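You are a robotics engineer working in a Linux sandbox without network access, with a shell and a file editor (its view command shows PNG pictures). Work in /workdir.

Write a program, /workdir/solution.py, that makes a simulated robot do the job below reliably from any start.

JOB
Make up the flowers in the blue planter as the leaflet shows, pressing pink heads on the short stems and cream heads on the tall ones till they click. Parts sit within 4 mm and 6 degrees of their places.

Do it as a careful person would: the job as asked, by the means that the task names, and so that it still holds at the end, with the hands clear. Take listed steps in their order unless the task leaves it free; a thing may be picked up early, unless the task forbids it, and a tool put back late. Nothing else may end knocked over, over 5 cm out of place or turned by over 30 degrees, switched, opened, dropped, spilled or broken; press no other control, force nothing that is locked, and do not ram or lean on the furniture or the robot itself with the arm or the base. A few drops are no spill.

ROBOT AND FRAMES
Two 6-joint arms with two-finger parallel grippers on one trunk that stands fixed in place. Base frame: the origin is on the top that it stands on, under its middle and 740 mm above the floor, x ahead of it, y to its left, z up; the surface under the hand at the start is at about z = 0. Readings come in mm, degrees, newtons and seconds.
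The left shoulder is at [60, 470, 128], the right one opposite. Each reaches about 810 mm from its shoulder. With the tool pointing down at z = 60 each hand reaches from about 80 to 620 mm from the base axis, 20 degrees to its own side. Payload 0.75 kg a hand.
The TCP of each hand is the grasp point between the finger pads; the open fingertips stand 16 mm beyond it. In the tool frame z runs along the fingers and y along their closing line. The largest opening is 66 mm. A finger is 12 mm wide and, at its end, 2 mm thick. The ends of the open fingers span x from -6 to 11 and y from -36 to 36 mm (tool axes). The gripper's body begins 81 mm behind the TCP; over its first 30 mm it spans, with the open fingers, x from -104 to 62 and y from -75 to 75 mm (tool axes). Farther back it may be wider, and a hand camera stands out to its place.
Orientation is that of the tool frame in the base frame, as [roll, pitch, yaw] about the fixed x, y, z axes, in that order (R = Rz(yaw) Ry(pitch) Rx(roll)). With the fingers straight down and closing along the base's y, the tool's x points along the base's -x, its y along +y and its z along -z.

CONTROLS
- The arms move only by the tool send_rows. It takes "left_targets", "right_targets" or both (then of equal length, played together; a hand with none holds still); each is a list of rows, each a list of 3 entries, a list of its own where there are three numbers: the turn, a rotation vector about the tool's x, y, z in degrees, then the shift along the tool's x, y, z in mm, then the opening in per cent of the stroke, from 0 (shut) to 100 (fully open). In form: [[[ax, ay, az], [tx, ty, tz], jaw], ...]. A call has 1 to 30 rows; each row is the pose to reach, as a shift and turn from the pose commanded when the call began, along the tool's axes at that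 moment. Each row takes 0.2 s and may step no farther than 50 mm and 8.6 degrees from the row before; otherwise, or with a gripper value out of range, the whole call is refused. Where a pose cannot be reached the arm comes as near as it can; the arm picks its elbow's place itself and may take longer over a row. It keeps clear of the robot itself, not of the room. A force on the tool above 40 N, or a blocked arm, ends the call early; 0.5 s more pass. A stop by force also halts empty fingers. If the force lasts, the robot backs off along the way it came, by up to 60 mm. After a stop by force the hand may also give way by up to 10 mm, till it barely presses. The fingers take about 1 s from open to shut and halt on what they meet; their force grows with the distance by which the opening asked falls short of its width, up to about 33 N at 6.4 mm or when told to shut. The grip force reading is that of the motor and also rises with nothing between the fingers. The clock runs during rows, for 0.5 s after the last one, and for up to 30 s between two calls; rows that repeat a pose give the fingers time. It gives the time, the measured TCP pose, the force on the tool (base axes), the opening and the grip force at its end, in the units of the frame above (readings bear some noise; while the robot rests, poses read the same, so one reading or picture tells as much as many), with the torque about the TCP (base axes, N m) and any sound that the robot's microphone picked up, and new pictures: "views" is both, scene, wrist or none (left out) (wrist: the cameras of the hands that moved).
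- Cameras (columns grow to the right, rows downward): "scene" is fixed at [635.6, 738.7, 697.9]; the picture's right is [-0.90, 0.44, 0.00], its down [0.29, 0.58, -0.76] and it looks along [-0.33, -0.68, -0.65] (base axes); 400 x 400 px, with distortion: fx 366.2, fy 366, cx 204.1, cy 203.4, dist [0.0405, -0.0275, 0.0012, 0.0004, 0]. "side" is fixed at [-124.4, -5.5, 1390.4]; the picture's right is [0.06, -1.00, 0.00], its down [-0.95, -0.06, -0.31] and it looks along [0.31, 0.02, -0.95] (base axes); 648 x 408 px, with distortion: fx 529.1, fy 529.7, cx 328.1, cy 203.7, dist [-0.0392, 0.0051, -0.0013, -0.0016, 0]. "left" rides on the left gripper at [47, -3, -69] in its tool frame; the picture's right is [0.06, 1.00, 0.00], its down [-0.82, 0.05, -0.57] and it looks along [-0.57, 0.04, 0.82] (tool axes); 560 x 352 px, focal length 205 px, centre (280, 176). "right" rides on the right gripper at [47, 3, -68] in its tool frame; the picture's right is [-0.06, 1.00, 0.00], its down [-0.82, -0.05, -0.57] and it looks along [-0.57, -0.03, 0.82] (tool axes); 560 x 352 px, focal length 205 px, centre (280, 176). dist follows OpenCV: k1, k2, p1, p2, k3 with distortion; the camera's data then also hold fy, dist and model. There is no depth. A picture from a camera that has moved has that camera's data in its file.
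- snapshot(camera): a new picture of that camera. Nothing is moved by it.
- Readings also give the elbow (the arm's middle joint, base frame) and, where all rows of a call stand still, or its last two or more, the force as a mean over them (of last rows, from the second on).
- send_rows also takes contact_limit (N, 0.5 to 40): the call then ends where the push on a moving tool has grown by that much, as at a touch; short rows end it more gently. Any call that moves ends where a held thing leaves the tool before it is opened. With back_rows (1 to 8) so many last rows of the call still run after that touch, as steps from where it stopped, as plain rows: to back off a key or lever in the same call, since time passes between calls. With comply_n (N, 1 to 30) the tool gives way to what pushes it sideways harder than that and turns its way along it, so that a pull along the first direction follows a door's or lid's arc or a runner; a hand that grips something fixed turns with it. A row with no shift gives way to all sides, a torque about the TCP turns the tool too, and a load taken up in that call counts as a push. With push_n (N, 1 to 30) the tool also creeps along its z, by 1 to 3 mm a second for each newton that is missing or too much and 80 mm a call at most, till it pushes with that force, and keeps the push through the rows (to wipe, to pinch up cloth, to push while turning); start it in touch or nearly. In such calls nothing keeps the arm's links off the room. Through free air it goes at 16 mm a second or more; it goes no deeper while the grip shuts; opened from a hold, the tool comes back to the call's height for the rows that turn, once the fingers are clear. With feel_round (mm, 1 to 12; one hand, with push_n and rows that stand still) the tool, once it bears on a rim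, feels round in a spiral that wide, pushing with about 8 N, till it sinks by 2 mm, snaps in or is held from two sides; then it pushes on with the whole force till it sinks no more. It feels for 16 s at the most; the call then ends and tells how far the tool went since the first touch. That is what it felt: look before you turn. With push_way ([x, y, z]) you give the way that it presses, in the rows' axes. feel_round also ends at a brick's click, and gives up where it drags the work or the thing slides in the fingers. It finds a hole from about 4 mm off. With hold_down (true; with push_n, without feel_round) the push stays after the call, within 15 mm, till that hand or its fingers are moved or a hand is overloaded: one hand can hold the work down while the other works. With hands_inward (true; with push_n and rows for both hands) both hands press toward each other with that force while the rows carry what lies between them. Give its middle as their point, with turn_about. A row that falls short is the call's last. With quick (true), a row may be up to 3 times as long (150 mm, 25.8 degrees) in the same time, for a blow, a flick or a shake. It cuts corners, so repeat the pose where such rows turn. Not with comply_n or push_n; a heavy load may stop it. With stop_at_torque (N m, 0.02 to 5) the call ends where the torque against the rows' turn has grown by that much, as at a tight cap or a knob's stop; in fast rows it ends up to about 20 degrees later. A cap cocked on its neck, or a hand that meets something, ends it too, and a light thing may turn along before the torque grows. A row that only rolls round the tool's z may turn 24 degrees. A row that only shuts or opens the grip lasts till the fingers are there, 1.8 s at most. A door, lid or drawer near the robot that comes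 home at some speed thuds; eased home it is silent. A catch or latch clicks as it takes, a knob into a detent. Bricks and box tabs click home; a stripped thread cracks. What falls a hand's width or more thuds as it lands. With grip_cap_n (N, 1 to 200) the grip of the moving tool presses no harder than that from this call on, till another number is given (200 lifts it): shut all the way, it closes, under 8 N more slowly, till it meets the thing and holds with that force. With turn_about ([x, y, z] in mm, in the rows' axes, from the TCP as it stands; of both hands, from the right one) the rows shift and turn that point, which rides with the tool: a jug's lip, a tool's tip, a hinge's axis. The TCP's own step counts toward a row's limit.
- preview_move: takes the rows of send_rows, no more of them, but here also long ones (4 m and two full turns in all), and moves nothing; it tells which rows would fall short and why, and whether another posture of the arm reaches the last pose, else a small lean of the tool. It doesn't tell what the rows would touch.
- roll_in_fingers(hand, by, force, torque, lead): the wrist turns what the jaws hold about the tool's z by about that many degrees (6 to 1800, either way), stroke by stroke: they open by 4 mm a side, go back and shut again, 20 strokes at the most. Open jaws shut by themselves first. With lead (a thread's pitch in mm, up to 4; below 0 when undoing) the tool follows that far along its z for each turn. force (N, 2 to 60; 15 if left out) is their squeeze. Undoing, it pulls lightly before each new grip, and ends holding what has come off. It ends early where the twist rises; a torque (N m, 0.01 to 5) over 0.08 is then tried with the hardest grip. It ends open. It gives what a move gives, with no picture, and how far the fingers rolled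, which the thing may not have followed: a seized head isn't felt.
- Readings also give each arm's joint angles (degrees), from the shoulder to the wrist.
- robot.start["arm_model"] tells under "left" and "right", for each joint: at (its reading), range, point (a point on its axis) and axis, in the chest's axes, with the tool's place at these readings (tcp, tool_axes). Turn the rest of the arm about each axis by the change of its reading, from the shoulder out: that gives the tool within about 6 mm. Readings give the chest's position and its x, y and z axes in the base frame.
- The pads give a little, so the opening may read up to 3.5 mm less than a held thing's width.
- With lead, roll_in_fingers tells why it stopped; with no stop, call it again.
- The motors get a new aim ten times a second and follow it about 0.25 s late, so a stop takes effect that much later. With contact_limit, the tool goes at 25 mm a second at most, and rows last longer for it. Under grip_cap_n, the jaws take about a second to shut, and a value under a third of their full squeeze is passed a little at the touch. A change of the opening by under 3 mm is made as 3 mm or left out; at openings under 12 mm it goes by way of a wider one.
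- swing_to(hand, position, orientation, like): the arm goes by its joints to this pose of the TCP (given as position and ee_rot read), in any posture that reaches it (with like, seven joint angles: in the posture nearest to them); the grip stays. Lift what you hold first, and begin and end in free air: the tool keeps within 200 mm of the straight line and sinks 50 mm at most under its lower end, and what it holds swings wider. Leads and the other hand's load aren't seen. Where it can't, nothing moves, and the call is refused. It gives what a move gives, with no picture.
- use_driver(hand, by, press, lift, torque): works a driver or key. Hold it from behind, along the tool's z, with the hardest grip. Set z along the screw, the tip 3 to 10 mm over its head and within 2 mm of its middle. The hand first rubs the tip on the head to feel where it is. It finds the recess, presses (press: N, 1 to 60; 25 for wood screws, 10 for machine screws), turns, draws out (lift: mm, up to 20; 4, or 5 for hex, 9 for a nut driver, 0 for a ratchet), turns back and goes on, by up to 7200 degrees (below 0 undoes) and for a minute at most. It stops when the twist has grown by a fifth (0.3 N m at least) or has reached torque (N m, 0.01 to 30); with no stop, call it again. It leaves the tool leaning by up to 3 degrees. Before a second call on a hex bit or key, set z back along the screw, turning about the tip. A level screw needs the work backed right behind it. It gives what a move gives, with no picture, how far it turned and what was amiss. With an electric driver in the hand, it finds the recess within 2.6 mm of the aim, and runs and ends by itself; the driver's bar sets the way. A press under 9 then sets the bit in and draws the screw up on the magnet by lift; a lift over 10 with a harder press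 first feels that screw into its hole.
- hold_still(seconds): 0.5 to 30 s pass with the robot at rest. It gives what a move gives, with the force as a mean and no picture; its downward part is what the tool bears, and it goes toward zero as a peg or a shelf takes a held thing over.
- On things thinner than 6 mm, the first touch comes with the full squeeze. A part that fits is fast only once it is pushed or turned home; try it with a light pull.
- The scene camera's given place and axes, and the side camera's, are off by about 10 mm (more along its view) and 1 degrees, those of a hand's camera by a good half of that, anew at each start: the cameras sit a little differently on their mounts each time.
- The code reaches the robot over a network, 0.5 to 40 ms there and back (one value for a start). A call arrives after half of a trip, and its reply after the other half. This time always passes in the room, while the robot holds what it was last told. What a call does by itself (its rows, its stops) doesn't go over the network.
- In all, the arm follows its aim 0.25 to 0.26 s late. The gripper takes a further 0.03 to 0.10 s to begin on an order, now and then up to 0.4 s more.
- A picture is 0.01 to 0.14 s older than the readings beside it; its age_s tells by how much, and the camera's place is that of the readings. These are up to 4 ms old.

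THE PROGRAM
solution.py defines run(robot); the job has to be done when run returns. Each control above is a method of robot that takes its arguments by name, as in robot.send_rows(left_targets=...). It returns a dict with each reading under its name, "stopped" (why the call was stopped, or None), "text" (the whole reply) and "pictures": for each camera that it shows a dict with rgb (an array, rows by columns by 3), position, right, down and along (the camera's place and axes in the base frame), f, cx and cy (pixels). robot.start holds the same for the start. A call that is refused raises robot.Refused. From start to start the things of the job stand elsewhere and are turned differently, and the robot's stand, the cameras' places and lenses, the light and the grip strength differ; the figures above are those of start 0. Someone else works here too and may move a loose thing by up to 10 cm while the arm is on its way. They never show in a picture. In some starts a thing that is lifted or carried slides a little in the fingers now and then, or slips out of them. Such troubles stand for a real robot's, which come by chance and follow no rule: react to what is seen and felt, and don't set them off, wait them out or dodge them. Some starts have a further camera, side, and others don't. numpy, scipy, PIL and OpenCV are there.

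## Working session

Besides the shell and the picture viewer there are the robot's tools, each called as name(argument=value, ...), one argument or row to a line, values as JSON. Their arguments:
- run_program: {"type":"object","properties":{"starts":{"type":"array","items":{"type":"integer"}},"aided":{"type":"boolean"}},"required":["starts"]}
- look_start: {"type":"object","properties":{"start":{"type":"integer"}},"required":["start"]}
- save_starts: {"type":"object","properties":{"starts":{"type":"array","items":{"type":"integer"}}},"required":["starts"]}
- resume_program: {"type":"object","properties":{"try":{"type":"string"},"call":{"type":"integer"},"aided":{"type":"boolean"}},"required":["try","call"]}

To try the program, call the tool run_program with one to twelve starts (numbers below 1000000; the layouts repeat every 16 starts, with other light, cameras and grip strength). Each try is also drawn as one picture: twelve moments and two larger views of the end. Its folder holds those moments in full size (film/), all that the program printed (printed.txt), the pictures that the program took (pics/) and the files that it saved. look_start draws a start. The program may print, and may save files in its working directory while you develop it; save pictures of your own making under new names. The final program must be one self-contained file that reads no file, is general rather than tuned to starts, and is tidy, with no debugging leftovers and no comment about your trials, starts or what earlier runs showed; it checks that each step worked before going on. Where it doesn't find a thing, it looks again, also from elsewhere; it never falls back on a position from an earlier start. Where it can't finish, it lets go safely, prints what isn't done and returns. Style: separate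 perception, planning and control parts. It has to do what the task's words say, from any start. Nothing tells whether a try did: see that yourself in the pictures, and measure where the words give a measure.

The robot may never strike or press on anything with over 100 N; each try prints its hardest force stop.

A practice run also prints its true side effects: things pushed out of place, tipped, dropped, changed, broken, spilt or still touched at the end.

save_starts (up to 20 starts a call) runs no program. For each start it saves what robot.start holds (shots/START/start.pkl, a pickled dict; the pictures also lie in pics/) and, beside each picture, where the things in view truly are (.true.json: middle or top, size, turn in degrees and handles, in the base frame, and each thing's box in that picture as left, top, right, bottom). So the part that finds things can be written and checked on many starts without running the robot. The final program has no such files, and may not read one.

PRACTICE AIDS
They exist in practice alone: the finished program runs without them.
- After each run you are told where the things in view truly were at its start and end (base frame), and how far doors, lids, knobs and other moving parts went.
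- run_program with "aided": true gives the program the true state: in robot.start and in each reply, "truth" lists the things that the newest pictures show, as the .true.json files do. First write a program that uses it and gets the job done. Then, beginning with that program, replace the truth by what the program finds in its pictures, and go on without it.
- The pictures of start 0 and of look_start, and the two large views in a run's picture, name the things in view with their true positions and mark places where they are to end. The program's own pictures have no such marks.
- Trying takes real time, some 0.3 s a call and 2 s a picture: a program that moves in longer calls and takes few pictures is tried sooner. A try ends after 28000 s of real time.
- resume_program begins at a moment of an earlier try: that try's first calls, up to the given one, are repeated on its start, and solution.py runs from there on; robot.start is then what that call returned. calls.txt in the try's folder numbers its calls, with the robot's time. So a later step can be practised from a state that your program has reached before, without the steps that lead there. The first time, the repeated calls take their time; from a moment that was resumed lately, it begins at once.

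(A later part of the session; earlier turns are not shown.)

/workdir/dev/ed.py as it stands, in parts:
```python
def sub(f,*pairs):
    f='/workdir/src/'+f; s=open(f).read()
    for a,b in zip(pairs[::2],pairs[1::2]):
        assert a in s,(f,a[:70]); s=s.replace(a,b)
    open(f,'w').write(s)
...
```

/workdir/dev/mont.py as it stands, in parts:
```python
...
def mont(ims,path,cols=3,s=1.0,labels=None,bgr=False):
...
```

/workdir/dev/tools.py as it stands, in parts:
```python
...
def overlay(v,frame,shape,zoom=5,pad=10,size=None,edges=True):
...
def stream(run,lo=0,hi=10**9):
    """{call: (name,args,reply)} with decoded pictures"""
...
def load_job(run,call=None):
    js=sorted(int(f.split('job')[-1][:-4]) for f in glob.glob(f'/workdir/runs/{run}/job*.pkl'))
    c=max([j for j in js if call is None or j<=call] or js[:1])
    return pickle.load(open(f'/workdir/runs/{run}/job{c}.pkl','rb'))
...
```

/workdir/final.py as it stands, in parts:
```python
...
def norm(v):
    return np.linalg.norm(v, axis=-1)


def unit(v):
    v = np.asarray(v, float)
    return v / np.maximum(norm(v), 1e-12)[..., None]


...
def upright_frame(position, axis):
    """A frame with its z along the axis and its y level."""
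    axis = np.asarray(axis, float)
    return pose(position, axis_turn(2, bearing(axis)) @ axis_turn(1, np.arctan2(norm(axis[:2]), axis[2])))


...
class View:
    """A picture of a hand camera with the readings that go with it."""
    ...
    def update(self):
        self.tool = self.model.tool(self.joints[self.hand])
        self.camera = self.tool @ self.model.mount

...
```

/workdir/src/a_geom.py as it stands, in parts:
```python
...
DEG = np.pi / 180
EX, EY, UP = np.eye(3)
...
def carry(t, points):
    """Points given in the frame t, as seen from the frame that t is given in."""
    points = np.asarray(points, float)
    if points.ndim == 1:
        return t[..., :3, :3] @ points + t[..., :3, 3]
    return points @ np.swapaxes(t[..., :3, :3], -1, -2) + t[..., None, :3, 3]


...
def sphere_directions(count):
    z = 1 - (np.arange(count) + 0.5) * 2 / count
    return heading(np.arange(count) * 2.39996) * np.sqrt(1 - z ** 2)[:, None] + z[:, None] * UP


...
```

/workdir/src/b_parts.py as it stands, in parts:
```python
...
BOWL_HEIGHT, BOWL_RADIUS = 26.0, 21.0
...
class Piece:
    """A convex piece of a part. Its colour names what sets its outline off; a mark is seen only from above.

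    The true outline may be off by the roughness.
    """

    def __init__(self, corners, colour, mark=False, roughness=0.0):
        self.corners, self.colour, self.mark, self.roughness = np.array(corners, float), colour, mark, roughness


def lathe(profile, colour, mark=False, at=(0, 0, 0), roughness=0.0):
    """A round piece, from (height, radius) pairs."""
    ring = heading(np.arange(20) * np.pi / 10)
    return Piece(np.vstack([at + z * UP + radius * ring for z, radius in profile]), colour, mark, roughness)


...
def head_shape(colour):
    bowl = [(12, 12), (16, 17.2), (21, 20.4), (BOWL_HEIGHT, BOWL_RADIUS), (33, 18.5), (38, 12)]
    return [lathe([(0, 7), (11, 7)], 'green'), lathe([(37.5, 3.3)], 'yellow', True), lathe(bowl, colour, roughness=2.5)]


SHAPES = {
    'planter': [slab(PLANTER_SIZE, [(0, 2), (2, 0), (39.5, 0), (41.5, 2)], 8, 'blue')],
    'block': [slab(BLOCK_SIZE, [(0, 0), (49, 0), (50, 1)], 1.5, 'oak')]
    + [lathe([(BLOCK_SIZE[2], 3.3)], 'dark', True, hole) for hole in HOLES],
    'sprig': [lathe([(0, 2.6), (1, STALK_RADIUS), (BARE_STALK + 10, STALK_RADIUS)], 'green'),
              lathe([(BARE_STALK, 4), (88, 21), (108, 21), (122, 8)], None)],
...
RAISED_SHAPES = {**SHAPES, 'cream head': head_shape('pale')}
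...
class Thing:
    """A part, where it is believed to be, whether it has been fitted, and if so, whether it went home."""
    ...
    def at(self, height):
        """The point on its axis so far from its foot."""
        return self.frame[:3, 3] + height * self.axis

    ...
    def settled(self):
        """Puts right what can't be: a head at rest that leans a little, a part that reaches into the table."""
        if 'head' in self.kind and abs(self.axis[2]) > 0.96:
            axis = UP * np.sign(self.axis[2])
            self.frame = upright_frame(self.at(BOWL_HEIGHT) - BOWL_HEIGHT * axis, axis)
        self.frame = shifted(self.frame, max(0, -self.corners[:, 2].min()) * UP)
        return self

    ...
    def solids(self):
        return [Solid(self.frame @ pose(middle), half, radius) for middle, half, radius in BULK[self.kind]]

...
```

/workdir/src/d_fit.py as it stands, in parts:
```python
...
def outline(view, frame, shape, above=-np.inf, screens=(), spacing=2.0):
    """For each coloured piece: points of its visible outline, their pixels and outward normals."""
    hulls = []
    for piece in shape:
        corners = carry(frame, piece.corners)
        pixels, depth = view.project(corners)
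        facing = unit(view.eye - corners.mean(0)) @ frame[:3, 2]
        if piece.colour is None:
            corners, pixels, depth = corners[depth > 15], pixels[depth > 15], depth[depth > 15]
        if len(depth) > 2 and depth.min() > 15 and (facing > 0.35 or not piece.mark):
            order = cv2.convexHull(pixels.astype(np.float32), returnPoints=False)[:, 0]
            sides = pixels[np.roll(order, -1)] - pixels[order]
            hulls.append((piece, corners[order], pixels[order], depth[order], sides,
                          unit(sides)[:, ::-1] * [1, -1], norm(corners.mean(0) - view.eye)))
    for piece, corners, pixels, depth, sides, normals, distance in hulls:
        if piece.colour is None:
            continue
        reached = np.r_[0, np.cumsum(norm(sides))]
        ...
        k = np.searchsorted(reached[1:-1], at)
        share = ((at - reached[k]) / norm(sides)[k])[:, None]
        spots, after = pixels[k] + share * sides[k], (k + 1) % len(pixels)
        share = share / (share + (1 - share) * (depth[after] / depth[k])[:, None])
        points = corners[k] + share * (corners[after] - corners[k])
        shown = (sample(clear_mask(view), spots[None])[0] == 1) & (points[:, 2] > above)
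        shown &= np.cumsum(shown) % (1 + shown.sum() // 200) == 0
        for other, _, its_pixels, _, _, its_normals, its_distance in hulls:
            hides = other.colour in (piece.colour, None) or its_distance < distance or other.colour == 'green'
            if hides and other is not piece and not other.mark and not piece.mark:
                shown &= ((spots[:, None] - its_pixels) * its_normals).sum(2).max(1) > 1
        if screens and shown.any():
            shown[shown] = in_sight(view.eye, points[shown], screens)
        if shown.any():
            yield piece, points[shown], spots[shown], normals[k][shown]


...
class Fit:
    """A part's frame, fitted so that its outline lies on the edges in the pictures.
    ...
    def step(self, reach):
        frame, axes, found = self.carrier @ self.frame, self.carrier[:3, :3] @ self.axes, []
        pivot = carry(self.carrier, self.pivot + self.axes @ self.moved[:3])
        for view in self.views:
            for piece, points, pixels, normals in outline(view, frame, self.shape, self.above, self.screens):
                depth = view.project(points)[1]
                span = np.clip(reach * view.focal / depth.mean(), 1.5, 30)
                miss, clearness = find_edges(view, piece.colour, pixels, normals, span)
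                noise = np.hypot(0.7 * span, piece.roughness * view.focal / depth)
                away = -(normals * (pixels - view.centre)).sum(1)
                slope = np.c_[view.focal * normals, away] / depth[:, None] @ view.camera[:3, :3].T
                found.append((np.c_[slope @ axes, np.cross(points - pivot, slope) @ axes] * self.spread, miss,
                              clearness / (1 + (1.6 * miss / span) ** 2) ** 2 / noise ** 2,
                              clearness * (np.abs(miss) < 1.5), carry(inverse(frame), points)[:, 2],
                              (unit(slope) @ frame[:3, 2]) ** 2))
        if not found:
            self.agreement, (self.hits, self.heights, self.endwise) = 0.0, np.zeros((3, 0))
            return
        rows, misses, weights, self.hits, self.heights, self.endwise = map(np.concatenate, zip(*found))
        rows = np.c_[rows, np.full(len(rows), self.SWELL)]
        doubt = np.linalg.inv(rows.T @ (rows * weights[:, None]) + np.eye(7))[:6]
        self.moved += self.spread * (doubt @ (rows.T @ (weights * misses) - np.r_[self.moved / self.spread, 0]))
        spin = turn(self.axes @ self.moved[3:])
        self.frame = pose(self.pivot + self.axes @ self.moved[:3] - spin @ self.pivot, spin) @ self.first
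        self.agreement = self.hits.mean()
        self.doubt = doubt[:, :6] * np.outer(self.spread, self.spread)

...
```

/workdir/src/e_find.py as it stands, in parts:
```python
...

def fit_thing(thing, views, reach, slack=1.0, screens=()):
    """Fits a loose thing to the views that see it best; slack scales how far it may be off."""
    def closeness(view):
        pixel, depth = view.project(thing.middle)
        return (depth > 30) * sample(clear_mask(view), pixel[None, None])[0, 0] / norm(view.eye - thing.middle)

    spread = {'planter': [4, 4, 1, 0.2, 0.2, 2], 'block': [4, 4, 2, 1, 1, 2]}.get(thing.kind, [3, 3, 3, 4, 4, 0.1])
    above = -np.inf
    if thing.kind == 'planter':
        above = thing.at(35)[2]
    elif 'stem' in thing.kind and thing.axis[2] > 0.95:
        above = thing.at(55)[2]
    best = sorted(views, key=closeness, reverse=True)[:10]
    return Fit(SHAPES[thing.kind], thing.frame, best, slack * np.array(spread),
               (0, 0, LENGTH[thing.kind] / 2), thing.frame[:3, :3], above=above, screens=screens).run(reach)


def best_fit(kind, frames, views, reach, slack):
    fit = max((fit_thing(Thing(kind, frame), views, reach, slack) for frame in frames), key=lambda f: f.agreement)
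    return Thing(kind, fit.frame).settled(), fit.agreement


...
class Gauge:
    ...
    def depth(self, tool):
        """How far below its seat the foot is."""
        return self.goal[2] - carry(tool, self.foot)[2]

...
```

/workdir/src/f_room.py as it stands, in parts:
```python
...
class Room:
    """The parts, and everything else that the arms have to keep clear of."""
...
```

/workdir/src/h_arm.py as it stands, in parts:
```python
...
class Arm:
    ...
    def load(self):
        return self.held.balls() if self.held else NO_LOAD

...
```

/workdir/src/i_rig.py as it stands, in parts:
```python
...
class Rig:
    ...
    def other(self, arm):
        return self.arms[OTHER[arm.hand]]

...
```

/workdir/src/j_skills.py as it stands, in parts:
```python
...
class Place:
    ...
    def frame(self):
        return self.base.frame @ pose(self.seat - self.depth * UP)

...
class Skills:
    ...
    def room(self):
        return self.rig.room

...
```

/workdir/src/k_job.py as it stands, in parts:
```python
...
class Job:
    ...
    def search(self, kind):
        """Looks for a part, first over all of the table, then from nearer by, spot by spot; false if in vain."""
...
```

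View /workdir/v/a.png

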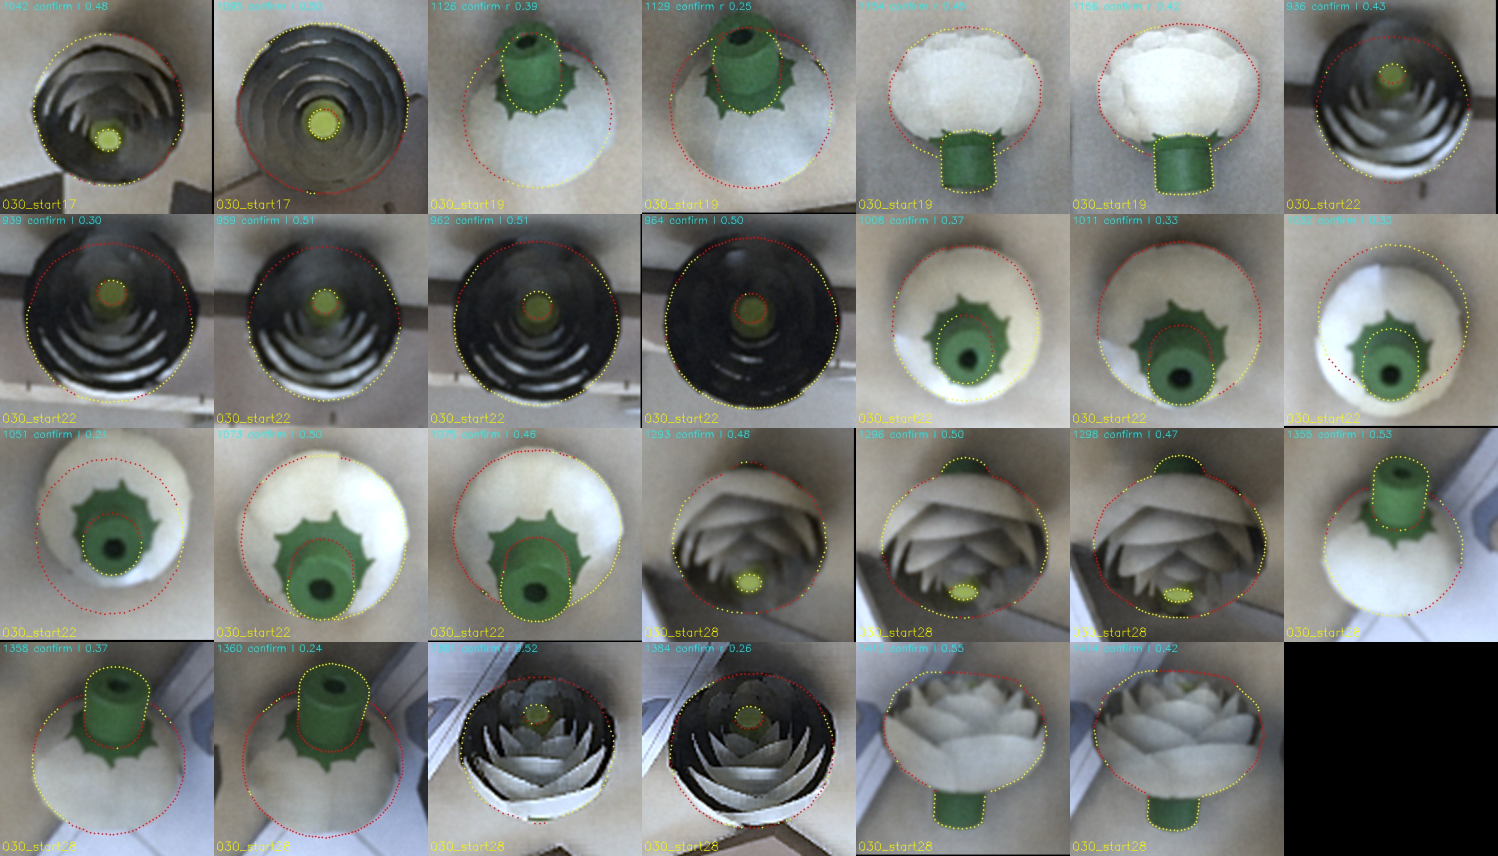

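```bash
cd /workdir/dev; cat t38.py; cat t33.py | head -40; cat ed.py
```

```text
"""replays the gauge on head episodes; prints the level residuals of each picture against the fused goal"""
import sys,os,pickle
sys.path.insert(0,os.environ.get('SRC','/workdir/src'))
from k_job import *
np.set_printoptions(linewidth=200,suppress=True,precision=1)
eps=pickle.load(open('/tmp/head_eps.pkl','rb')); tot=[]; TT=[]; ends=[]; held=None
for e in [e for e in eps if not (e['run']=='029_start12' and e['calls'][0]>1205) and e['ok'] is not None]:
    kind=e['step'][1]; h=e['hand']; M=e['models']
    held=held if e['chain'] and held else Thing(kind,between_pads(kind,e['held']))
    base=Thing(*e['stem']); seat=LENGTH[base.kind]*UP; g=Gauge(held,base,seat); out=[]; obs=[]
    for c,rep in zip(e['calls'],e['reps']):
        v=View(M,OTHER[h],rep) if OTHER[h] in rep['pictures'] else None
        if v is None: continue
        pass; q=read_joints(rep,h); tool=M[h].tool(q)
        screens=Room.TRUNK+[s for k,f in e['others'] for s in Thing(k,f).solids()]+M[h].solids(q,rep[h+'_width'])
        part=find_held(g.part,h,v,screens+g.base.solids(),True)
        b=find_base(g.base,seat,v,screens+Thing(kind,tool@(part or g.part).frame).solids())
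        if not (part and b): out.append(f'{c}:--{"p"*(not part)}{"b"*(not b)}'); continue
        ends.append(b.end_seen(seat[2]))
        foot=carry(tool,g.foot); A=upright_frame(foot,foot-v.eye)[:3,:2].T
        z=foot-(tool@part.frame)[:3,3]+carry(b.frame,seat); g.add(v.eye,part,b); held.frame=between_pads(kind,part.frame)
        tt=[a for a in rep.get('truth') or [] if 'pink' in a['name'] and norm(np.array(a['centre'])-(tool@part.frame@pose(20*UP))[:3,3])<12]
        if tt and 'pink' in kind: TT.append((norm((tool@part.frame)[:2,2])/DEG,tt[0]['tilt']))
        obs.append((c,A,z,(tool@part.frame)[:2,2]/DEG,part.agreement,g.goal.copy(),g.spread))
    if len(obs)<3: continue
    for c,A,z,tilt,ag,goal,sd in obs:
        r=A@(z-g.goal); out.append(f'{c}:{np.degrees(bearing(A[1])):.0f}° h{r[1]:.1f} v{r[0]:.1f} t{norm(tilt):.0f}'); tot.append(r)
    print(e['run'][2:],e['ok'],' | '.join(out),'=>',g.goal,round(g.spread,2))
tot=np.array(tot); print('rms v,h',np.sqrt((tot**2).mean(0)).round(3).tolist(),'ends',np.sort(ends)[:14].round(2).tolist())
print(' '.join(f'{a:.0f}/{b}' for a,b in TT)); print('tilt err',np.sqrt(np.mean(np.diff(TT,axis=1)**2)))
"""find_held on the collected cases, also with made-up slips"""
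from tools import *
C=pickle.load(open('/tmp/held_cases.pkl','rb'))
rng=np.random.default_rng(0)
if __name__=='__main__':
  stat={}
  for k,c in enumerate(C):
    out=[]
    for j,v in enumerate(c['views'][1:]+c['later'][:1]):
        v.cache={}
        scr=v.models[c['hand']].solids(v.joints[c['hand']],v.openings[c['hand']]); t=time.process_time()
        f=find_held(Thing(c['kind'],c['frame']),c['hand'],v,scr,True)
        if f is None: out.append(f'NONE {time.process_time()-t:.1f}s'); continue
        d=pose_gap(f.frame,c['frame'])[0]; a=np.arccos(np.clip(f.frame[:3,2]@c['frame'][:3,2],-1,1))/DEG
        out.append(f"{f.agreement:.2f}/{f.end_seen(0):.2f} n{len(f.hits)} d{d:.1f} a{a:.0f}")
        if j==0 and len(sys.argv)>1:
            ang,sl=rng.uniform(-30,30)*(rng.random()<.5),rng.uniform(-15,15)
            wrong=pose(GRIP_POINT,axis_turn(1,ang*DEG))@pose(-GRIP_POINT)@c['frame']@pose(sl*UP)
            g=find_held(Thing(c['kind'],wrong),c['hand'],v,scr,True)
            if g is None: r='none'
            else:
                tool=g.carrier; e=norm(v.project((tool@g.frame)[:3,3])[0]-v.project((tool@f.frame)[:3,3])[0]); r='ok' if e<2 else 'WRONG'
            out.append(f'[slip {ang:.0f},{sl:.0f}: {r}]'); stat[r]=stat.get(r,0)+1
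    print(k,c['kind'],' | '.join(out),flush=True)
  print(stat)
def sub(f,*pairs):
    f='/workdir/src/'+f; s=open(f).read()
    for a,b in zip(pairs[::2],pairs[1::2]):
        assert a in s,(f,a[:70]); s=s.replace(a,b)
    open(f,'w').write(s)
def cut(f,a,b,new=''):
    f='/workdir/src/'+f; s=open(f).read(); i=s.index(a); j=s.index(b,i) if b else len(s)
    open(f,'w').write(s[:i]+new+s[j:])
```

```bash
cd /workdir/dev; cat t37.py; cd ..; awk '$1>=728 && $1<=790' runs/030_start28/out.txt | grep -v "   off\|move " | cut -c1-150
```

```text
"""collects the gauge episodes of heads: /tmp/head_eps.pkl"""
from tools import *
import re
eps=[]
for run in sys.argv[1:]:
    L=open(f'/workdir/runs/{run}/out.txt').read().split('\n'); step=None; cur=None; todo=[]
    for l in L:
        w=l.split()
        if len(w)<2 or not w[0].isdigit(): continue
        c=int(w[0])
        if w[1]=='STEP': step=(c,' '.join(w[2:4]),w[4]) if 'head' in l else None
        if not step: continue
        if w[1]=='closed':
            n=[float(x) for x in re.findall(r'-?\d+\.?\d*',l)][-6:]; held=upright_frame(n[:3],unit(n[3:])); chain=False
        if w[1]=='HOLD': cur=dict(run=run,step=step,hand=w[4],held=held,calls=[],ok=None,chain=chain); todo.append(cur); chain=True
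        if w[1]=='gauge' and cur and cur['ok'] is None: cur['calls'].append(c)
        if cur and cur['ok'] is None and 'snap' in l: cur['ok']=True
        if cur and cur['ok'] is None and w[1]=='SETBACK': cur['ok']=False
    for e in todo:
        if len(e['calls'])<2: continue
        try: job=load_job(run,e['step'][0])
        except Exception as x: print('no job',run,x); break
        S=stream(run,e['calls'][0]-1,e['calls'][-1]); rep={}; e['reps']=[]
        for c,(n,k,d) in S.items():
            rep.update(d)
            if c in e['calls']: e['reps'].append(dict(rep))
        e['models']=job.rig.link.models; stem=job.done[('short stem' if 'pink' in e['step'][1] else 'tall stem',int(e['step'][2]))]
        e['stem']=(stem.kind,stem.frame); e['others']=[(t.kind,t.frame) for t in job.rig.room.things if t is not stem and t.fitted]
        eps.append(e); print(run,e['step'],e['calls'],e['ok'])
pickle.dump(eps,open('/tmp/head_eps.pkl','wb'))
729 viewpoint left [-140.   83.   29.]
730 gauge [0.86 70 0.99] [1 47 0.96]
730    goal [173.6 -29.  141.4] change [1.1 1.2 0.2] sd 0.5 tilt [1.7 0.8]
732       creep [1.1 2.7 1.5] [1.2 3.  0.3]
733 gauge [0.86 70 0.99] [0.99 47 0.8]
733    goal [173.6 -28.9 141.2] change [-0.01  0.01 -0.26] sd 0.51 tilt [-0.05  0.17]
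733       creep [ 1.1  2.7 -5.8] [1.2 3.  0.3]
734       creep [ 1.2  2.8 -5.5] [-0.1 -2.2 -0.2]
735       creep [ 1.2  2.6 -5.6] [-0.9 -2.7 -0.6]
736       creep [ 0.6  1.1 -6.8] [-1.  -4.4 -1.1]
737       creep [ 0.7  0.3 -6.4] [-0.6 -4.6 -1. ]
738       creep [ 0.5  0.1 -5.4] [-1.3 -4.2 -0.9]
739       creep [-0.5 -0.4 -5.8] [-1.6 -1.7  0.8]
740       creep [-0.7 -0.9 -5.5] [-1.5 -1.2  1.6]
741       creep [-0.8 -1.1 -5.3] [-0.2 -0.8  1.7]
742       creep [-0.9 -1.4 -5.1] [0.6 0.4 2. ]
743       creep [-0.6 -1.2 -4.1] [0.7 1.1 4.5]
744       creep [-0.8 -2.2 -4.3] [1.  3.  6.4]
745       creep [-0.5 -1.9 -4.2] [1.  3.3 9. ]
745       press 8.7 -1.7
746       press 9.9 -1.6
750 gauge [0.9 70 0.99] [1 47 0.96]
750    goal [173.6 -28.9 141.1] change [ 0.02  0.04 -0.03] sd 0.56 tilt [-0.79 -0.78]
752 SETBACK the pink head missed its stem
752 HOLD pink head right 0.7  
756 viewpoint left [115. 117.  32.]
757 gauge [0.78 97 0.98] [0.99 39 0.9]
757    goal [171.7 -30.6 140. ] change [-0.3 -0.2 -4.1] sd 3.79 tilt [ 0.1 -1.3]
760 gauge [0.86 76 0.99] [0.97 41 0.78]
760    goal [171.8 -31.  140.2] change [ 0.03 -0.39  0.19] sd 3.37 tilt [0.25 0.18]
762 viewpoint left [-147.  148.   38.]
763 gauge [0.88 51 0.88] [0.87 32 0.69]
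763    goal [171.9 -30.9 140.4] change [0.12 0.12 0.25] sd 0.62 tilt [0.21 0.38]
765       creep [-0.6 -0.4 -4.5] [-0.4  0.5  1.1]
766       creep [-0.5 -0.9 -3.7] [0.6 0.  2.9]
767       creep [ 0.    0.28 -0.66] [-0.5  0.9  2.2]
768       creep [-0.29  0.47  0.15] [-0.5  2.   1.3]
769 gauge [0.91 51 0.98] [1 32 0.95]
769    goal [171.9 -30.9 140.2] change [ 0.03  0.04 -0.18] sd 0.47 tilt [ 0.18 -0.18]
769       creep [-0.3  0.5 -7. ] [-0.5  2.   1.3]
770       creep [ 0.8  0.7 -5.8] [-0.3  0.3  1.3]
771       creep [ 1.   0.3 -5.7] [0.8 0.2 1. ]
772       creep [ 0.6 -0.1 -4.7] [-0.8 -0.8  1.4]
773       creep [ 0.6 -0.5 -4.3] [0.  0.5 1.8]
774       creep [-0.6 -0.6 -3.7] [0.3 0.1 4.7]
775       creep [-1.  -0.5 -3.7] [-0.9 -1.6  3.7]
776       creep [-1.1 -0.5 -3.6] [-0.8  0.9  6.4]
777       creep [-1.3 -0.7 -3.5] [0.1 0.6 6.9]
778       creep [-1.  -0.9 -3.5] [0.5 1.  8. ]
779       creep [-1.2 -0.8 -3.5] [-0.2  2.   9.3]
779       press 8 -1
780       press 12 -0.9
784 gauge [0.86 51 0.96] [1 33 0.94]
784    goal [171.8 -31.  140.2] change [-0.12 -0.12 -0.03] sd 0.51 tilt [-0.19 -0.29]
786 SETBACK the pink head missed its stem
786 HOLD pink head right 0.7  
789 viewpoint left [114. 115.  32.]
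790 gauge [0.83 90 0.93] [0.97 40 0.77]
790    goal [173.  -31.6 139.1] change [ 0.7 -1.1 -4.9] sd 3.81 tilt [-0.43 -0.41]
```

```bash
cd /workdir/dev; cat > t42.py <<'E'
"""lateral control error at the peg's tip, against the outcome"""
import sys,glob,re,numpy as np
rows=[]
for d in sorted(sum([glob.glob(f'/workdir/runs/{r}*') for r in sys.argv[1:]],[])):
    L=open(d+'/out.txt').read().split('\n'); cre=[]; on=False
    for k,l in enumerate(L):
        w=l.split()
        if len(w)<2: continue
        if w[1]=='gauge': cre=[]; on=True
        if w[1]=='HOLD': hand=w[-1] if w[-1] in('left','right') else w[4] if len(w)>4 else ''
        if w[1]=='creep': cre.append([float(x) for x in re.findall(r'-?\d+\.?\d*',l)[1:]])
        if w[1]=='press' and on and cre:
            on=False; c=np.array(cre); ok=None
            for m in L[k:k+40]:
                if 'snap' in m: ok=True; break
                if 'SETBACK' in m or ' gauge ' in m: ok=False; break
            near=c[(c[:,2]>-4.6)&(c[:,2]<-1.5)]
            if not len(near): near=c[-1:]
            f0=c[0,5]; free=near[near[:,5]<f0+2.5]
            e=(free if len(free) else near)[-1]
            rows.append((ok,np.hypot(*e[:2]),len(c)))
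            if not ok: print(d[-12:],w[0],ok,hand,' '.join(f'({a:.1f},{b:.1f},{z+2.5:.1f}|{fz:.0f})' for a,b,z,_,_,fz in c[-9:]))
for ok in(True,False): print(ok,len([r for r in rows if r[0]==ok]),np.sort([r[1] for r in rows if r[0]==ok]).round(1).tolist())
E
python t42.py 029 030
```

```text
/029_start12 1112 False right (0.1,1.9,-1.7|3) (0.1,1.8,-1.7|1) (0.1,1.1,-1.8|1) (-0.5,-0.3,-2.0|1) (-0.6,-0.6,-1.8|2) (-0.6,-0.7,-1.0|7) (-0.5,-1.3,-1.0|9) (-0.4,-0.6,-0.9|10) (0.6,-0.9,-1.0|12)
/029_start12 1138 False right (0.6,0.3,-2.1|3) (0.5,0.1,-1.7|2) (-0.0,-0.7,-1.2|5) (0.2,-1.4,-1.2|8) (0.3,-2.1,-1.0|14)
/029_start12 1170 False right (0.9,2.2,-1.5|2) (1.0,2.3,-1.4|2) (0.8,1.1,-1.6|2) (0.5,0.4,-1.7|2) (0.4,-0.2,-1.7|2) (-0.4,-0.7,-0.6|5) (-0.7,-0.7,-0.6|6) (-1.1,-0.5,-0.5|8) (-1.4,-0.0,-0.5|10)
/029_start12 1199 False right (1.0,3.3,-3.4|1) (1.6,2.7,-3.1|0) (1.5,2.2,-2.6|-1) (0.9,1.3,-1.8|-0) (0.4,0.9,-1.4|2) (0.1,0.1,-1.4|3) (-0.4,-0.9,-1.3|4)
s/029_start2 679 False left (-0.5,-2.7,-2.5|2) (0.4,-1.9,-2.3|1) (0.4,-1.4,-0.7|2) (0.5,-1.1,-0.7|2) (0.2,0.6,-0.4|4) (-0.2,1.1,-0.5|5) (-0.5,1.8,-0.3|6)
/030_start17 653 False left (0.5,0.4,-3.1|2) (0.1,-0.1,-1.8|1) (-0.3,-0.6,-0.4|2) (-0.4,-0.7,-0.1|2) (-0.6,0.3,0.1|4) (-0.7,0.6,0.0|4) (-0.7,0.8,0.1|5) (-0.3,1.4,0.0|9)
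/030_start17 736 False left (-0.4,0.4,-4.5|2) (-0.3,0.2,-3.7|2) (-0.2,0.1,-2.9|2) (-0.5,0.9,-2.8|3) (-0.4,0.3,-1.6|1) (0.4,0.1,-0.5|5) (-0.1,1.0,-0.1|8) (-0.1,1.1,-0.1|9) (-0.3,1.5,-0.1|12)
/030_start17 1120 False left (0.1,-0.2,-3.1|2) (0.1,0.1,-1.6|2) (-0.1,0.3,-1.3|2) (-0.1,0.4,-0.1|1) (-0.8,1.1,0.0|8)
/030_start20 631 False left (-0.9,0.4,-4.7|2) (-0.6,-0.0,-3.7|2) (0.1,-0.5,-2.0|1) (-0.2,-0.2,-1.2|2) (-0.5,0.2,-0.5|10)
/030_start20 712 False left (1.7,-2.1,-3.3|-1) (1.8,-1.7,-1.7|-2) (0.3,-0.0,-1.5|-2) (-0.4,0.8,-1.0|-1) (-0.9,1.2,-1.2|0) (-1.2,1.5,-1.4|2) (-1.1,1.4,-1.2|2) (-1.2,1.5,-0.6|2) (-1.4,1.6,-0.2|8)
/030_start22 561 False left (0.8,-0.8,-5.0|-1) (0.7,-0.7,-5.0|1) (0.8,0.3,-4.7|1) (0.1,0.7,-3.7|1) (-0.7,0.6,-3.5|-0) (-1.0,1.6,-3.4|2) (-0.8,0.6,-1.0|2) (-0.7,0.4,-0.6|3) (-1.2,0.9,-0.5|8)
/030_start22 1117 False right (0.2,0.4,-3.7|-1) (0.2,0.1,-2.0|0) (0.1,-0.9,-2.2|1) (0.0,-1.1,-0.4|3) (-0.8,-2.6,-0.3|9)
/030_start23 494 False left (0.2,0.3,-4.9|1) (-0.3,-0.1,-3.7|2) (-0.5,0.1,-3.5|2) (-0.3,-0.2,-1.8|2) (-0.4,0.1,-1.6|2) (-0.9,0.0,-0.4|6) (-1.6,0.9,-0.2|9) (-1.5,0.9,-0.1|12)
/030_start23 523 False left (-0.4,-0.4,-4.8|2) (-0.4,-0.4,-2.9|3) (-0.3,-0.7,-1.4|2) (-0.6,-0.2,-1.3|2) (-0.5,-0.3,-1.0|2) (-0.3,0.2,-0.1|4) (-0.6,1.5,-0.2|8) (-0.5,2.0,-0.1|12)
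/030_start28 745 False right (0.7,0.3,-3.9|-1) (0.5,0.1,-2.9|-1) (-0.5,-0.4,-3.3|1) (-0.7,-0.9,-3.0|2) (-0.8,-1.1,-2.8|2) (-0.9,-1.4,-2.6|2) (-0.6,-1.2,-1.6|4) (-0.8,-2.2,-1.8|6) (-0.5,-1.9,-1.7|9)
/030_start28 779 False right (1.0,0.3,-3.2|1) (0.6,-0.1,-2.2|1) (0.6,-0.5,-1.8|2) (-0.6,-0.6,-1.2|5) (-1.0,-0.5,-1.2|4) (-1.1,-0.5,-1.1|6) (-1.3,-0.7,-1.0|7) (-1.0,-0.9,-1.0|8) (-1.2,-0.8,-1.0|9)
/030_start28 869 False right (1.4,2.4,-4.7|-2) (0.2,1.7,-3.6|-1) (-0.1,0.5,-3.7|-1) (-0.2,0.2,-3.2|-1) (-0.5,-0.6,-2.1|-1) (-0.6,-0.8,-2.2|-0) (-1.0,-1.7,-2.1|1) (-1.1,-2.0,-1.2|2) (-1.0,-2.1,-0.8|7)
/030_start28 900 False right (-0.4,0.3,-3.6|2) (-0.5,-0.2,-3.1|3) (-0.4,-0.0,-2.4|2) (-0.3,0.2,-1.0|2) (-1.1,-0.7,-0.4|5) (-1.2,-0.8,-0.3|6) (-0.8,-1.3,-0.2|8) (-0.8,-1.5,-0.1|10) (-0.4,-1.6,-0.1|12)
/030_start28 941 False right (0.2,-0.0,-3.5|2) (0.1,0.2,-1.9|2) (0.2,0.1,-1.8|2) (-0.1,-0.7,-1.0|2) (-0.1,-0.6,-0.8|2) (-0.0,-1.7,-0.1|8) (0.0,-2.1,0.0|10) (0.1,-1.8,0.1|12) (0.5,-0.4,0.1|12)
True 54 [0.1, 0.2, 0.2, 0.2, 0.2, 0.2, 0.2, 0.2, 0.3, 0.3, 0.3, 0.3, 0.3, 0.3, 0.3, 0.3, 0.4, 0.4, 0.4, 0.4, 0.4, 0.4, 0.5, 0.5, 0.5, 0.5, 0.5, 0.6, 0.6, 0.6, 0.7, 0.7, 0.7, 0.7, 0.7, 0.7, 0.7, 0.7, 0.7, 0.7, 0.8, 0.8, 0.8, 0.9, 0.9, 0.9, 0.9, 1.0, 1.1, 1.1, 1.2, 1.2, 1.3, 1.9]
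False 19 [0.1, 0.2, 0.3, 0.4, 0.4, 0.4, 0.4, 0.4, 0.6, 0.6, 0.6, 0.7, 0.8, 0.9, 1.1, 1.5, 1.9, 2.0, 2.3]
```

```bash
cd /workdir/dev; python t37.py 029_start2 029_start12 030_start17 030_start20 030_start22 030_start23 030_start28 030_start19 | wc -l; python t38.py | tail -3 | cut -c1-400; cat > t43.py <<'E'
"""collects the confirm views of heads: /tmp/confirm_cases.pkl"""
from tools import *
import re
cases=[]
for run in sys.argv[1:]:
    L=open(f'/workdir/runs/{run}/out.txt').read().split('\n'); cur=None; todo=[]; found=[]
    for l in L:
        w=l.split()
        if len(w)<2 or not w[0].isdigit(): continue
        c=int(w[0])
        if w[1]=='found': found=[(m[0],np.array(m[1].split(),float),np.array(m[2].split(),float)) for m in re.findall(r'\[(\w+ head) \[([^\]]*)\] \[([^\]]*)\]\]',l)]
        if w[1]=='STEP': found=[]
        if w[1]=='PICK':
            cur=None
            if w[3]=='head':
                m=re.search(r'\[([^\]]*)\] (\w+)',l); cur=dict(run=run,kind=' '.join(w[2:4]),mid=np.array(m[1].split(),float),hand=m[2],calls=[],pick=c,found=found); todo.append(cur)
        if w[1]=='confirm' and cur: cur['calls'].append(c)
    for e in todo:
        if not e['calls']: continue
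        job=load_job(run,e['pick']); S=stream(run,e['calls'][0]-2,e['calls'][-1]); rep={}; e['reps']=[]
        for c,(n,k,d) in S.items():
            rep.update(d)
            if c in e['calls']: e['reps'].append(dict(rep))
        e['models']=job.rig.link.models; fr=[upright_frame(p-20*unit(a),unit(a)) for k,p,a in e['found'] if norm(p-e['mid'])<3]+[t.frame for t in job.rig.room.things if norm(t.middle-e['mid'])<8]
        if not fr: continue
        e['frame']=fr[0]; e['others']=[(t.kind,t.frame) for t in job.rig.room.things if norm(t.middle-e['mid'])>30]
        cases.append(e)
print(len(cases)); pickle.dump(cases,open('/tmp/confirm_cases.pkl','wb'))
E
python t43.py 029_start2 029_start12 030_start17 030_start20 030_start22 030_start23 030_start28 030_start19
```

```text
88
rms v,h [0.553, 0.266] ends [0.63, 0.68, 0.68, 0.69, 0.75, 0.75, 0.75, 0.76, 0.78, 0.78, 0.8, 0.81, 0.81, 0.81]
0/0 1/1 1/1 2/2 5/2 4/2 1/2 4/3 3/2 5/4 8/7 7/7 2/3 6/1 5/0 2/0 0/2 1/0 2/2 1/2 1/1 2/1 1/2 2/1 1/1 1/1 0/0 0/1 1/0 1/1 1/1 1/0 1/0 0/1 1/1 9/9 9/9 2/1 1/1 0/1 1/2 1/2 1/2 6/1 1/8 6/8 1/3 0/1 0/1 0/2 1/2 2/2 0/1 2/1 4/1 1/3 1/2 3/3 0/0 2/0 1/2 0/0 1/0 1/0 1/2 1/2 1/1 1/0 1/0 8/1 1/8 6/8 0/3 0/0 0/1 1/1 1/1 1/0 0/1 1/1 0/1 1/1 1/1 0/1 1/1 0/1 0/0 0/1 0/1 1/1 1/0 0/1 1/1 1/1 2/0 1/2 2/2 0/0 2/1 2/2 
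tilt err 2.4398786946162048
86
```

```bash
cd /workdir/dev; python - <<'E'
from ed import *
sub('b_parts.py','''    """A convex piece of a part. Its colour names what sets its outline off; a mark is seen only from above.

    The true outline may be off by the roughness.
    """

    def __init__(self, corners, colour, mark=False, roughness=0.0):''','''    """A convex piece of a part, whose colour names what sets its outline off.

    A mark is seen only from above (1) or only from below (-1). The true outline may be off by the roughness.
    """

    def __init__(self, corners, colour, mark=0, roughness=0.0):''',
"def lathe(profile, colour, mark=False,","def lathe(profile, colour, mark=0,",
"""    return [lathe([(0, 7), (11, 7)], 'green'), lathe([(37.5, 3.3)], 'yellow', True), lathe(bowl, colour, roughness=2.5)]
""","""    return [lathe([(0, 7), (11, 7)], 'green'), lathe([(0, 2.5)], 'dark', -1), lathe([(12.5, 11)], 'green', -1, roughness=3),
            lathe([(37.5, 3.3)], 'yellow', 1, roughness=1.5), lathe(bowl, colour, roughness=2.5)]
""","'dark', True, hole)","'dark', 1, hole)")
sub('d_fit.py',"(facing > 0.35 or not piece.mark)","(facing * piece.mark > 0.35 or not piece.mark)",
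"""            hides = other.colour in (piece.colour, None) or its_distance < distance or other.colour == 'green'
            if hides and other is not piece and not other.mark and not piece.mark:
""","""            in_front = other.colour in ('green', None) or its_distance < distance
            if other is not piece and (other.colour == piece.colour or in_front and not (other.mark or piece.mark)):
""",
"""                span = np.clip(reach * view.focal / depth.mean(), 1.5, 30)
""","""                span, near = np.clip(np.array([reach, 0]).clip(0.6 * piece.roughness) * view.focal / depth.mean(), 1.5, 30)
""","clearness * (np.abs(miss) < 1.5)","clearness * (np.abs(miss) < near)")
E
cat > t44.py <<'E'
"""confirm on the collected head cases, with rival orientations"""
from tools import *
import e_find
C=pickle.load(open('/tmp/confirm_cases.pkl','rb')); ims=[]; A={}
for k,e in enumerate(C):
    th=Thing(e['kind'],e['frame']); scr=Room.TRUNK+[s for kk,f in e['others'] for s in Thing(kk,f).solids()]; out=[]; flag=False
    for j,rep in enumerate(e['reps']):
        v=View(e['models'],e['hand'],rep); t=time.process_time()
        fit=refit_thing(th,v,7 if j==0 else 4,scr); t=time.process_time()-t
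        ang=np.arccos(np.clip(fit.frame[:3,2]@th.axis,-1,1))/DEG
        out.append(f'{fit.agreement:.2f} a{ang:.0f} d{norm(Thing(th.kind,fit.frame).at(26)-th.at(26)):.0f}'); A.setdefault(e['kind'],[]).append(fit.agreement)
        if ang>15 or fit.agreement<float(sys.argv[1]):
            flag=True; im=overlay(v,fit.frame,fit.shape,size=200); cv2.putText(im,f'{k}.{j} {fit.agreement:.2f} a{ang:.0f}',(2,12),0,.45,(0,255,255)); ims.append(im)
        th.frame=fit.frame; th.settled()
    if flag: print(k,e['run'],e['pick'],e['kind'],e['frame'][:3,2],' | '.join(out),th.axis,round(t,2))
for k,a in A.items(): print(k,np.percentile(a,[0,5,25,50,75]))
mont(ims,'/workdir/v/a.png',7,1)
E
python - <<'E'
from ed import *
sub('e_find.py','''def fit_thing(thing, views, reach, slack=1.0, screens=()):''','''def fit_thing(thing, views, reach, slack=1.0, screens=(), shapes=SHAPES):''',
"    return Fit(SHAPES[thing.kind], thing.frame, best, slack * np.array(spread),","    return Fit(shapes[thing.kind], thing.frame, best, slack * np.array(spread),",
'''def best_fit(kind, frames, views, reach, slack):''','''def refit_thing(thing, view, reach, screens):
    """Fits a loose thing to a picture from near by; a head may turn out to lie another way round."""
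    best = fit_thing(thing, [view], reach, 1.0, screens, RAISED_SHAPES)
    if 'head' in thing.kind and best.agreement < 0.85:
        bowl, least = carry(best.frame, BOWL_HEIGHT * UP), best.agreement + 0.1
        for axis in np.vstack([UP, -UP, sphere_directions(40)]):
            fit = fit_thing(Thing(thing.kind, upright_frame(bowl - BOWL_HEIGHT * axis, axis)), [view], 4, 1.5, screens,
                            RAISED_SHAPES)
            if fit.agreement > least:
                best, least = fit, fit.agreement
    return best


def best_fit(kind, frames, views, reach, slack):''')
E
grep -n "def sphere_directions" -A8 ../src/a_geom.py; python t44.py .5
```

```text
135:def sphere_directions(count):
136-    z = 1 - (np.arange(count) + 0.5) * 2 / count
137-    return heading(np.arange(count) * 2.39996) * np.sqrt(1 - z ** 2)[:, None] + z[:, None] * UP
138-
139-
140-class Solid:
141-    """A box, given by its middle frame and half sizes, swollen by a radius."""
142-
143-    def __init__(self, frame, half, radius=0.0):
22 029_start12 1031 cream head [ 0.59 -0.66 -0.47] 0.81 a30 d3 | 0.95 a3 d1 [ 0.54 -0.84 -0.01] 0.03
33 029_start12 1423 cream head [ 0.27 -0.54  0.8 ] 0.06 a0 d0 [ 0.27 -0.54  0.8 ] 0.64
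53 030_start22 931 cream head [-0.   -0.95 -0.3 ] 0.79 a61 d3 | 0.76 a32 d4 [-0.1  -0.97  0.22] 0.73
54 030_start22 957 cream head [ 0.   -0.99 -0.15] 0.81 a23 d3 | 0.74 a1 d2 | 0.70 a1 d1 [-0.1  -0.97  0.22] 0.71
56 030_start22 1030 cream head [-0.03  0.31 -0.95] 1.00 a17 d5 [-0. -0. -1.] 0.57
57 030_start22 1048 cream head [-0.25  0.21 -0.95] 0.97 a20 d7 [-0. -0. -1.] 0.57
61 030_start23 573 pink head [0. 0. 1.] 0.00 a0 d0 [0. 0. 1.] 0.53
79 030_start19 573 pink head [-0. -0. -1.] 0.89 a178 d4 | 0.78 a1 d1 | 0.83 a2 d0 [0. 0. 1.] 0.69
83 030_start19 1122 cream head [ 0.22  0.94 -0.28] 0.87 a18 d2 | 0.86 a1 d1 [0.1 1.  0. ] 0.03
84 030_start19 1149 cream head [ 0.06  0.89 -0.45] 0.78 a28 d3 | 0.78 a2 d2 | 0.79 a1 d1 [ 0.1   0.99 -0.01] 0.66
pink head [0.   0.79 0.94 0.98 0.99]
cream head [0.06 0.73 0.86 0.92 0.96]
```

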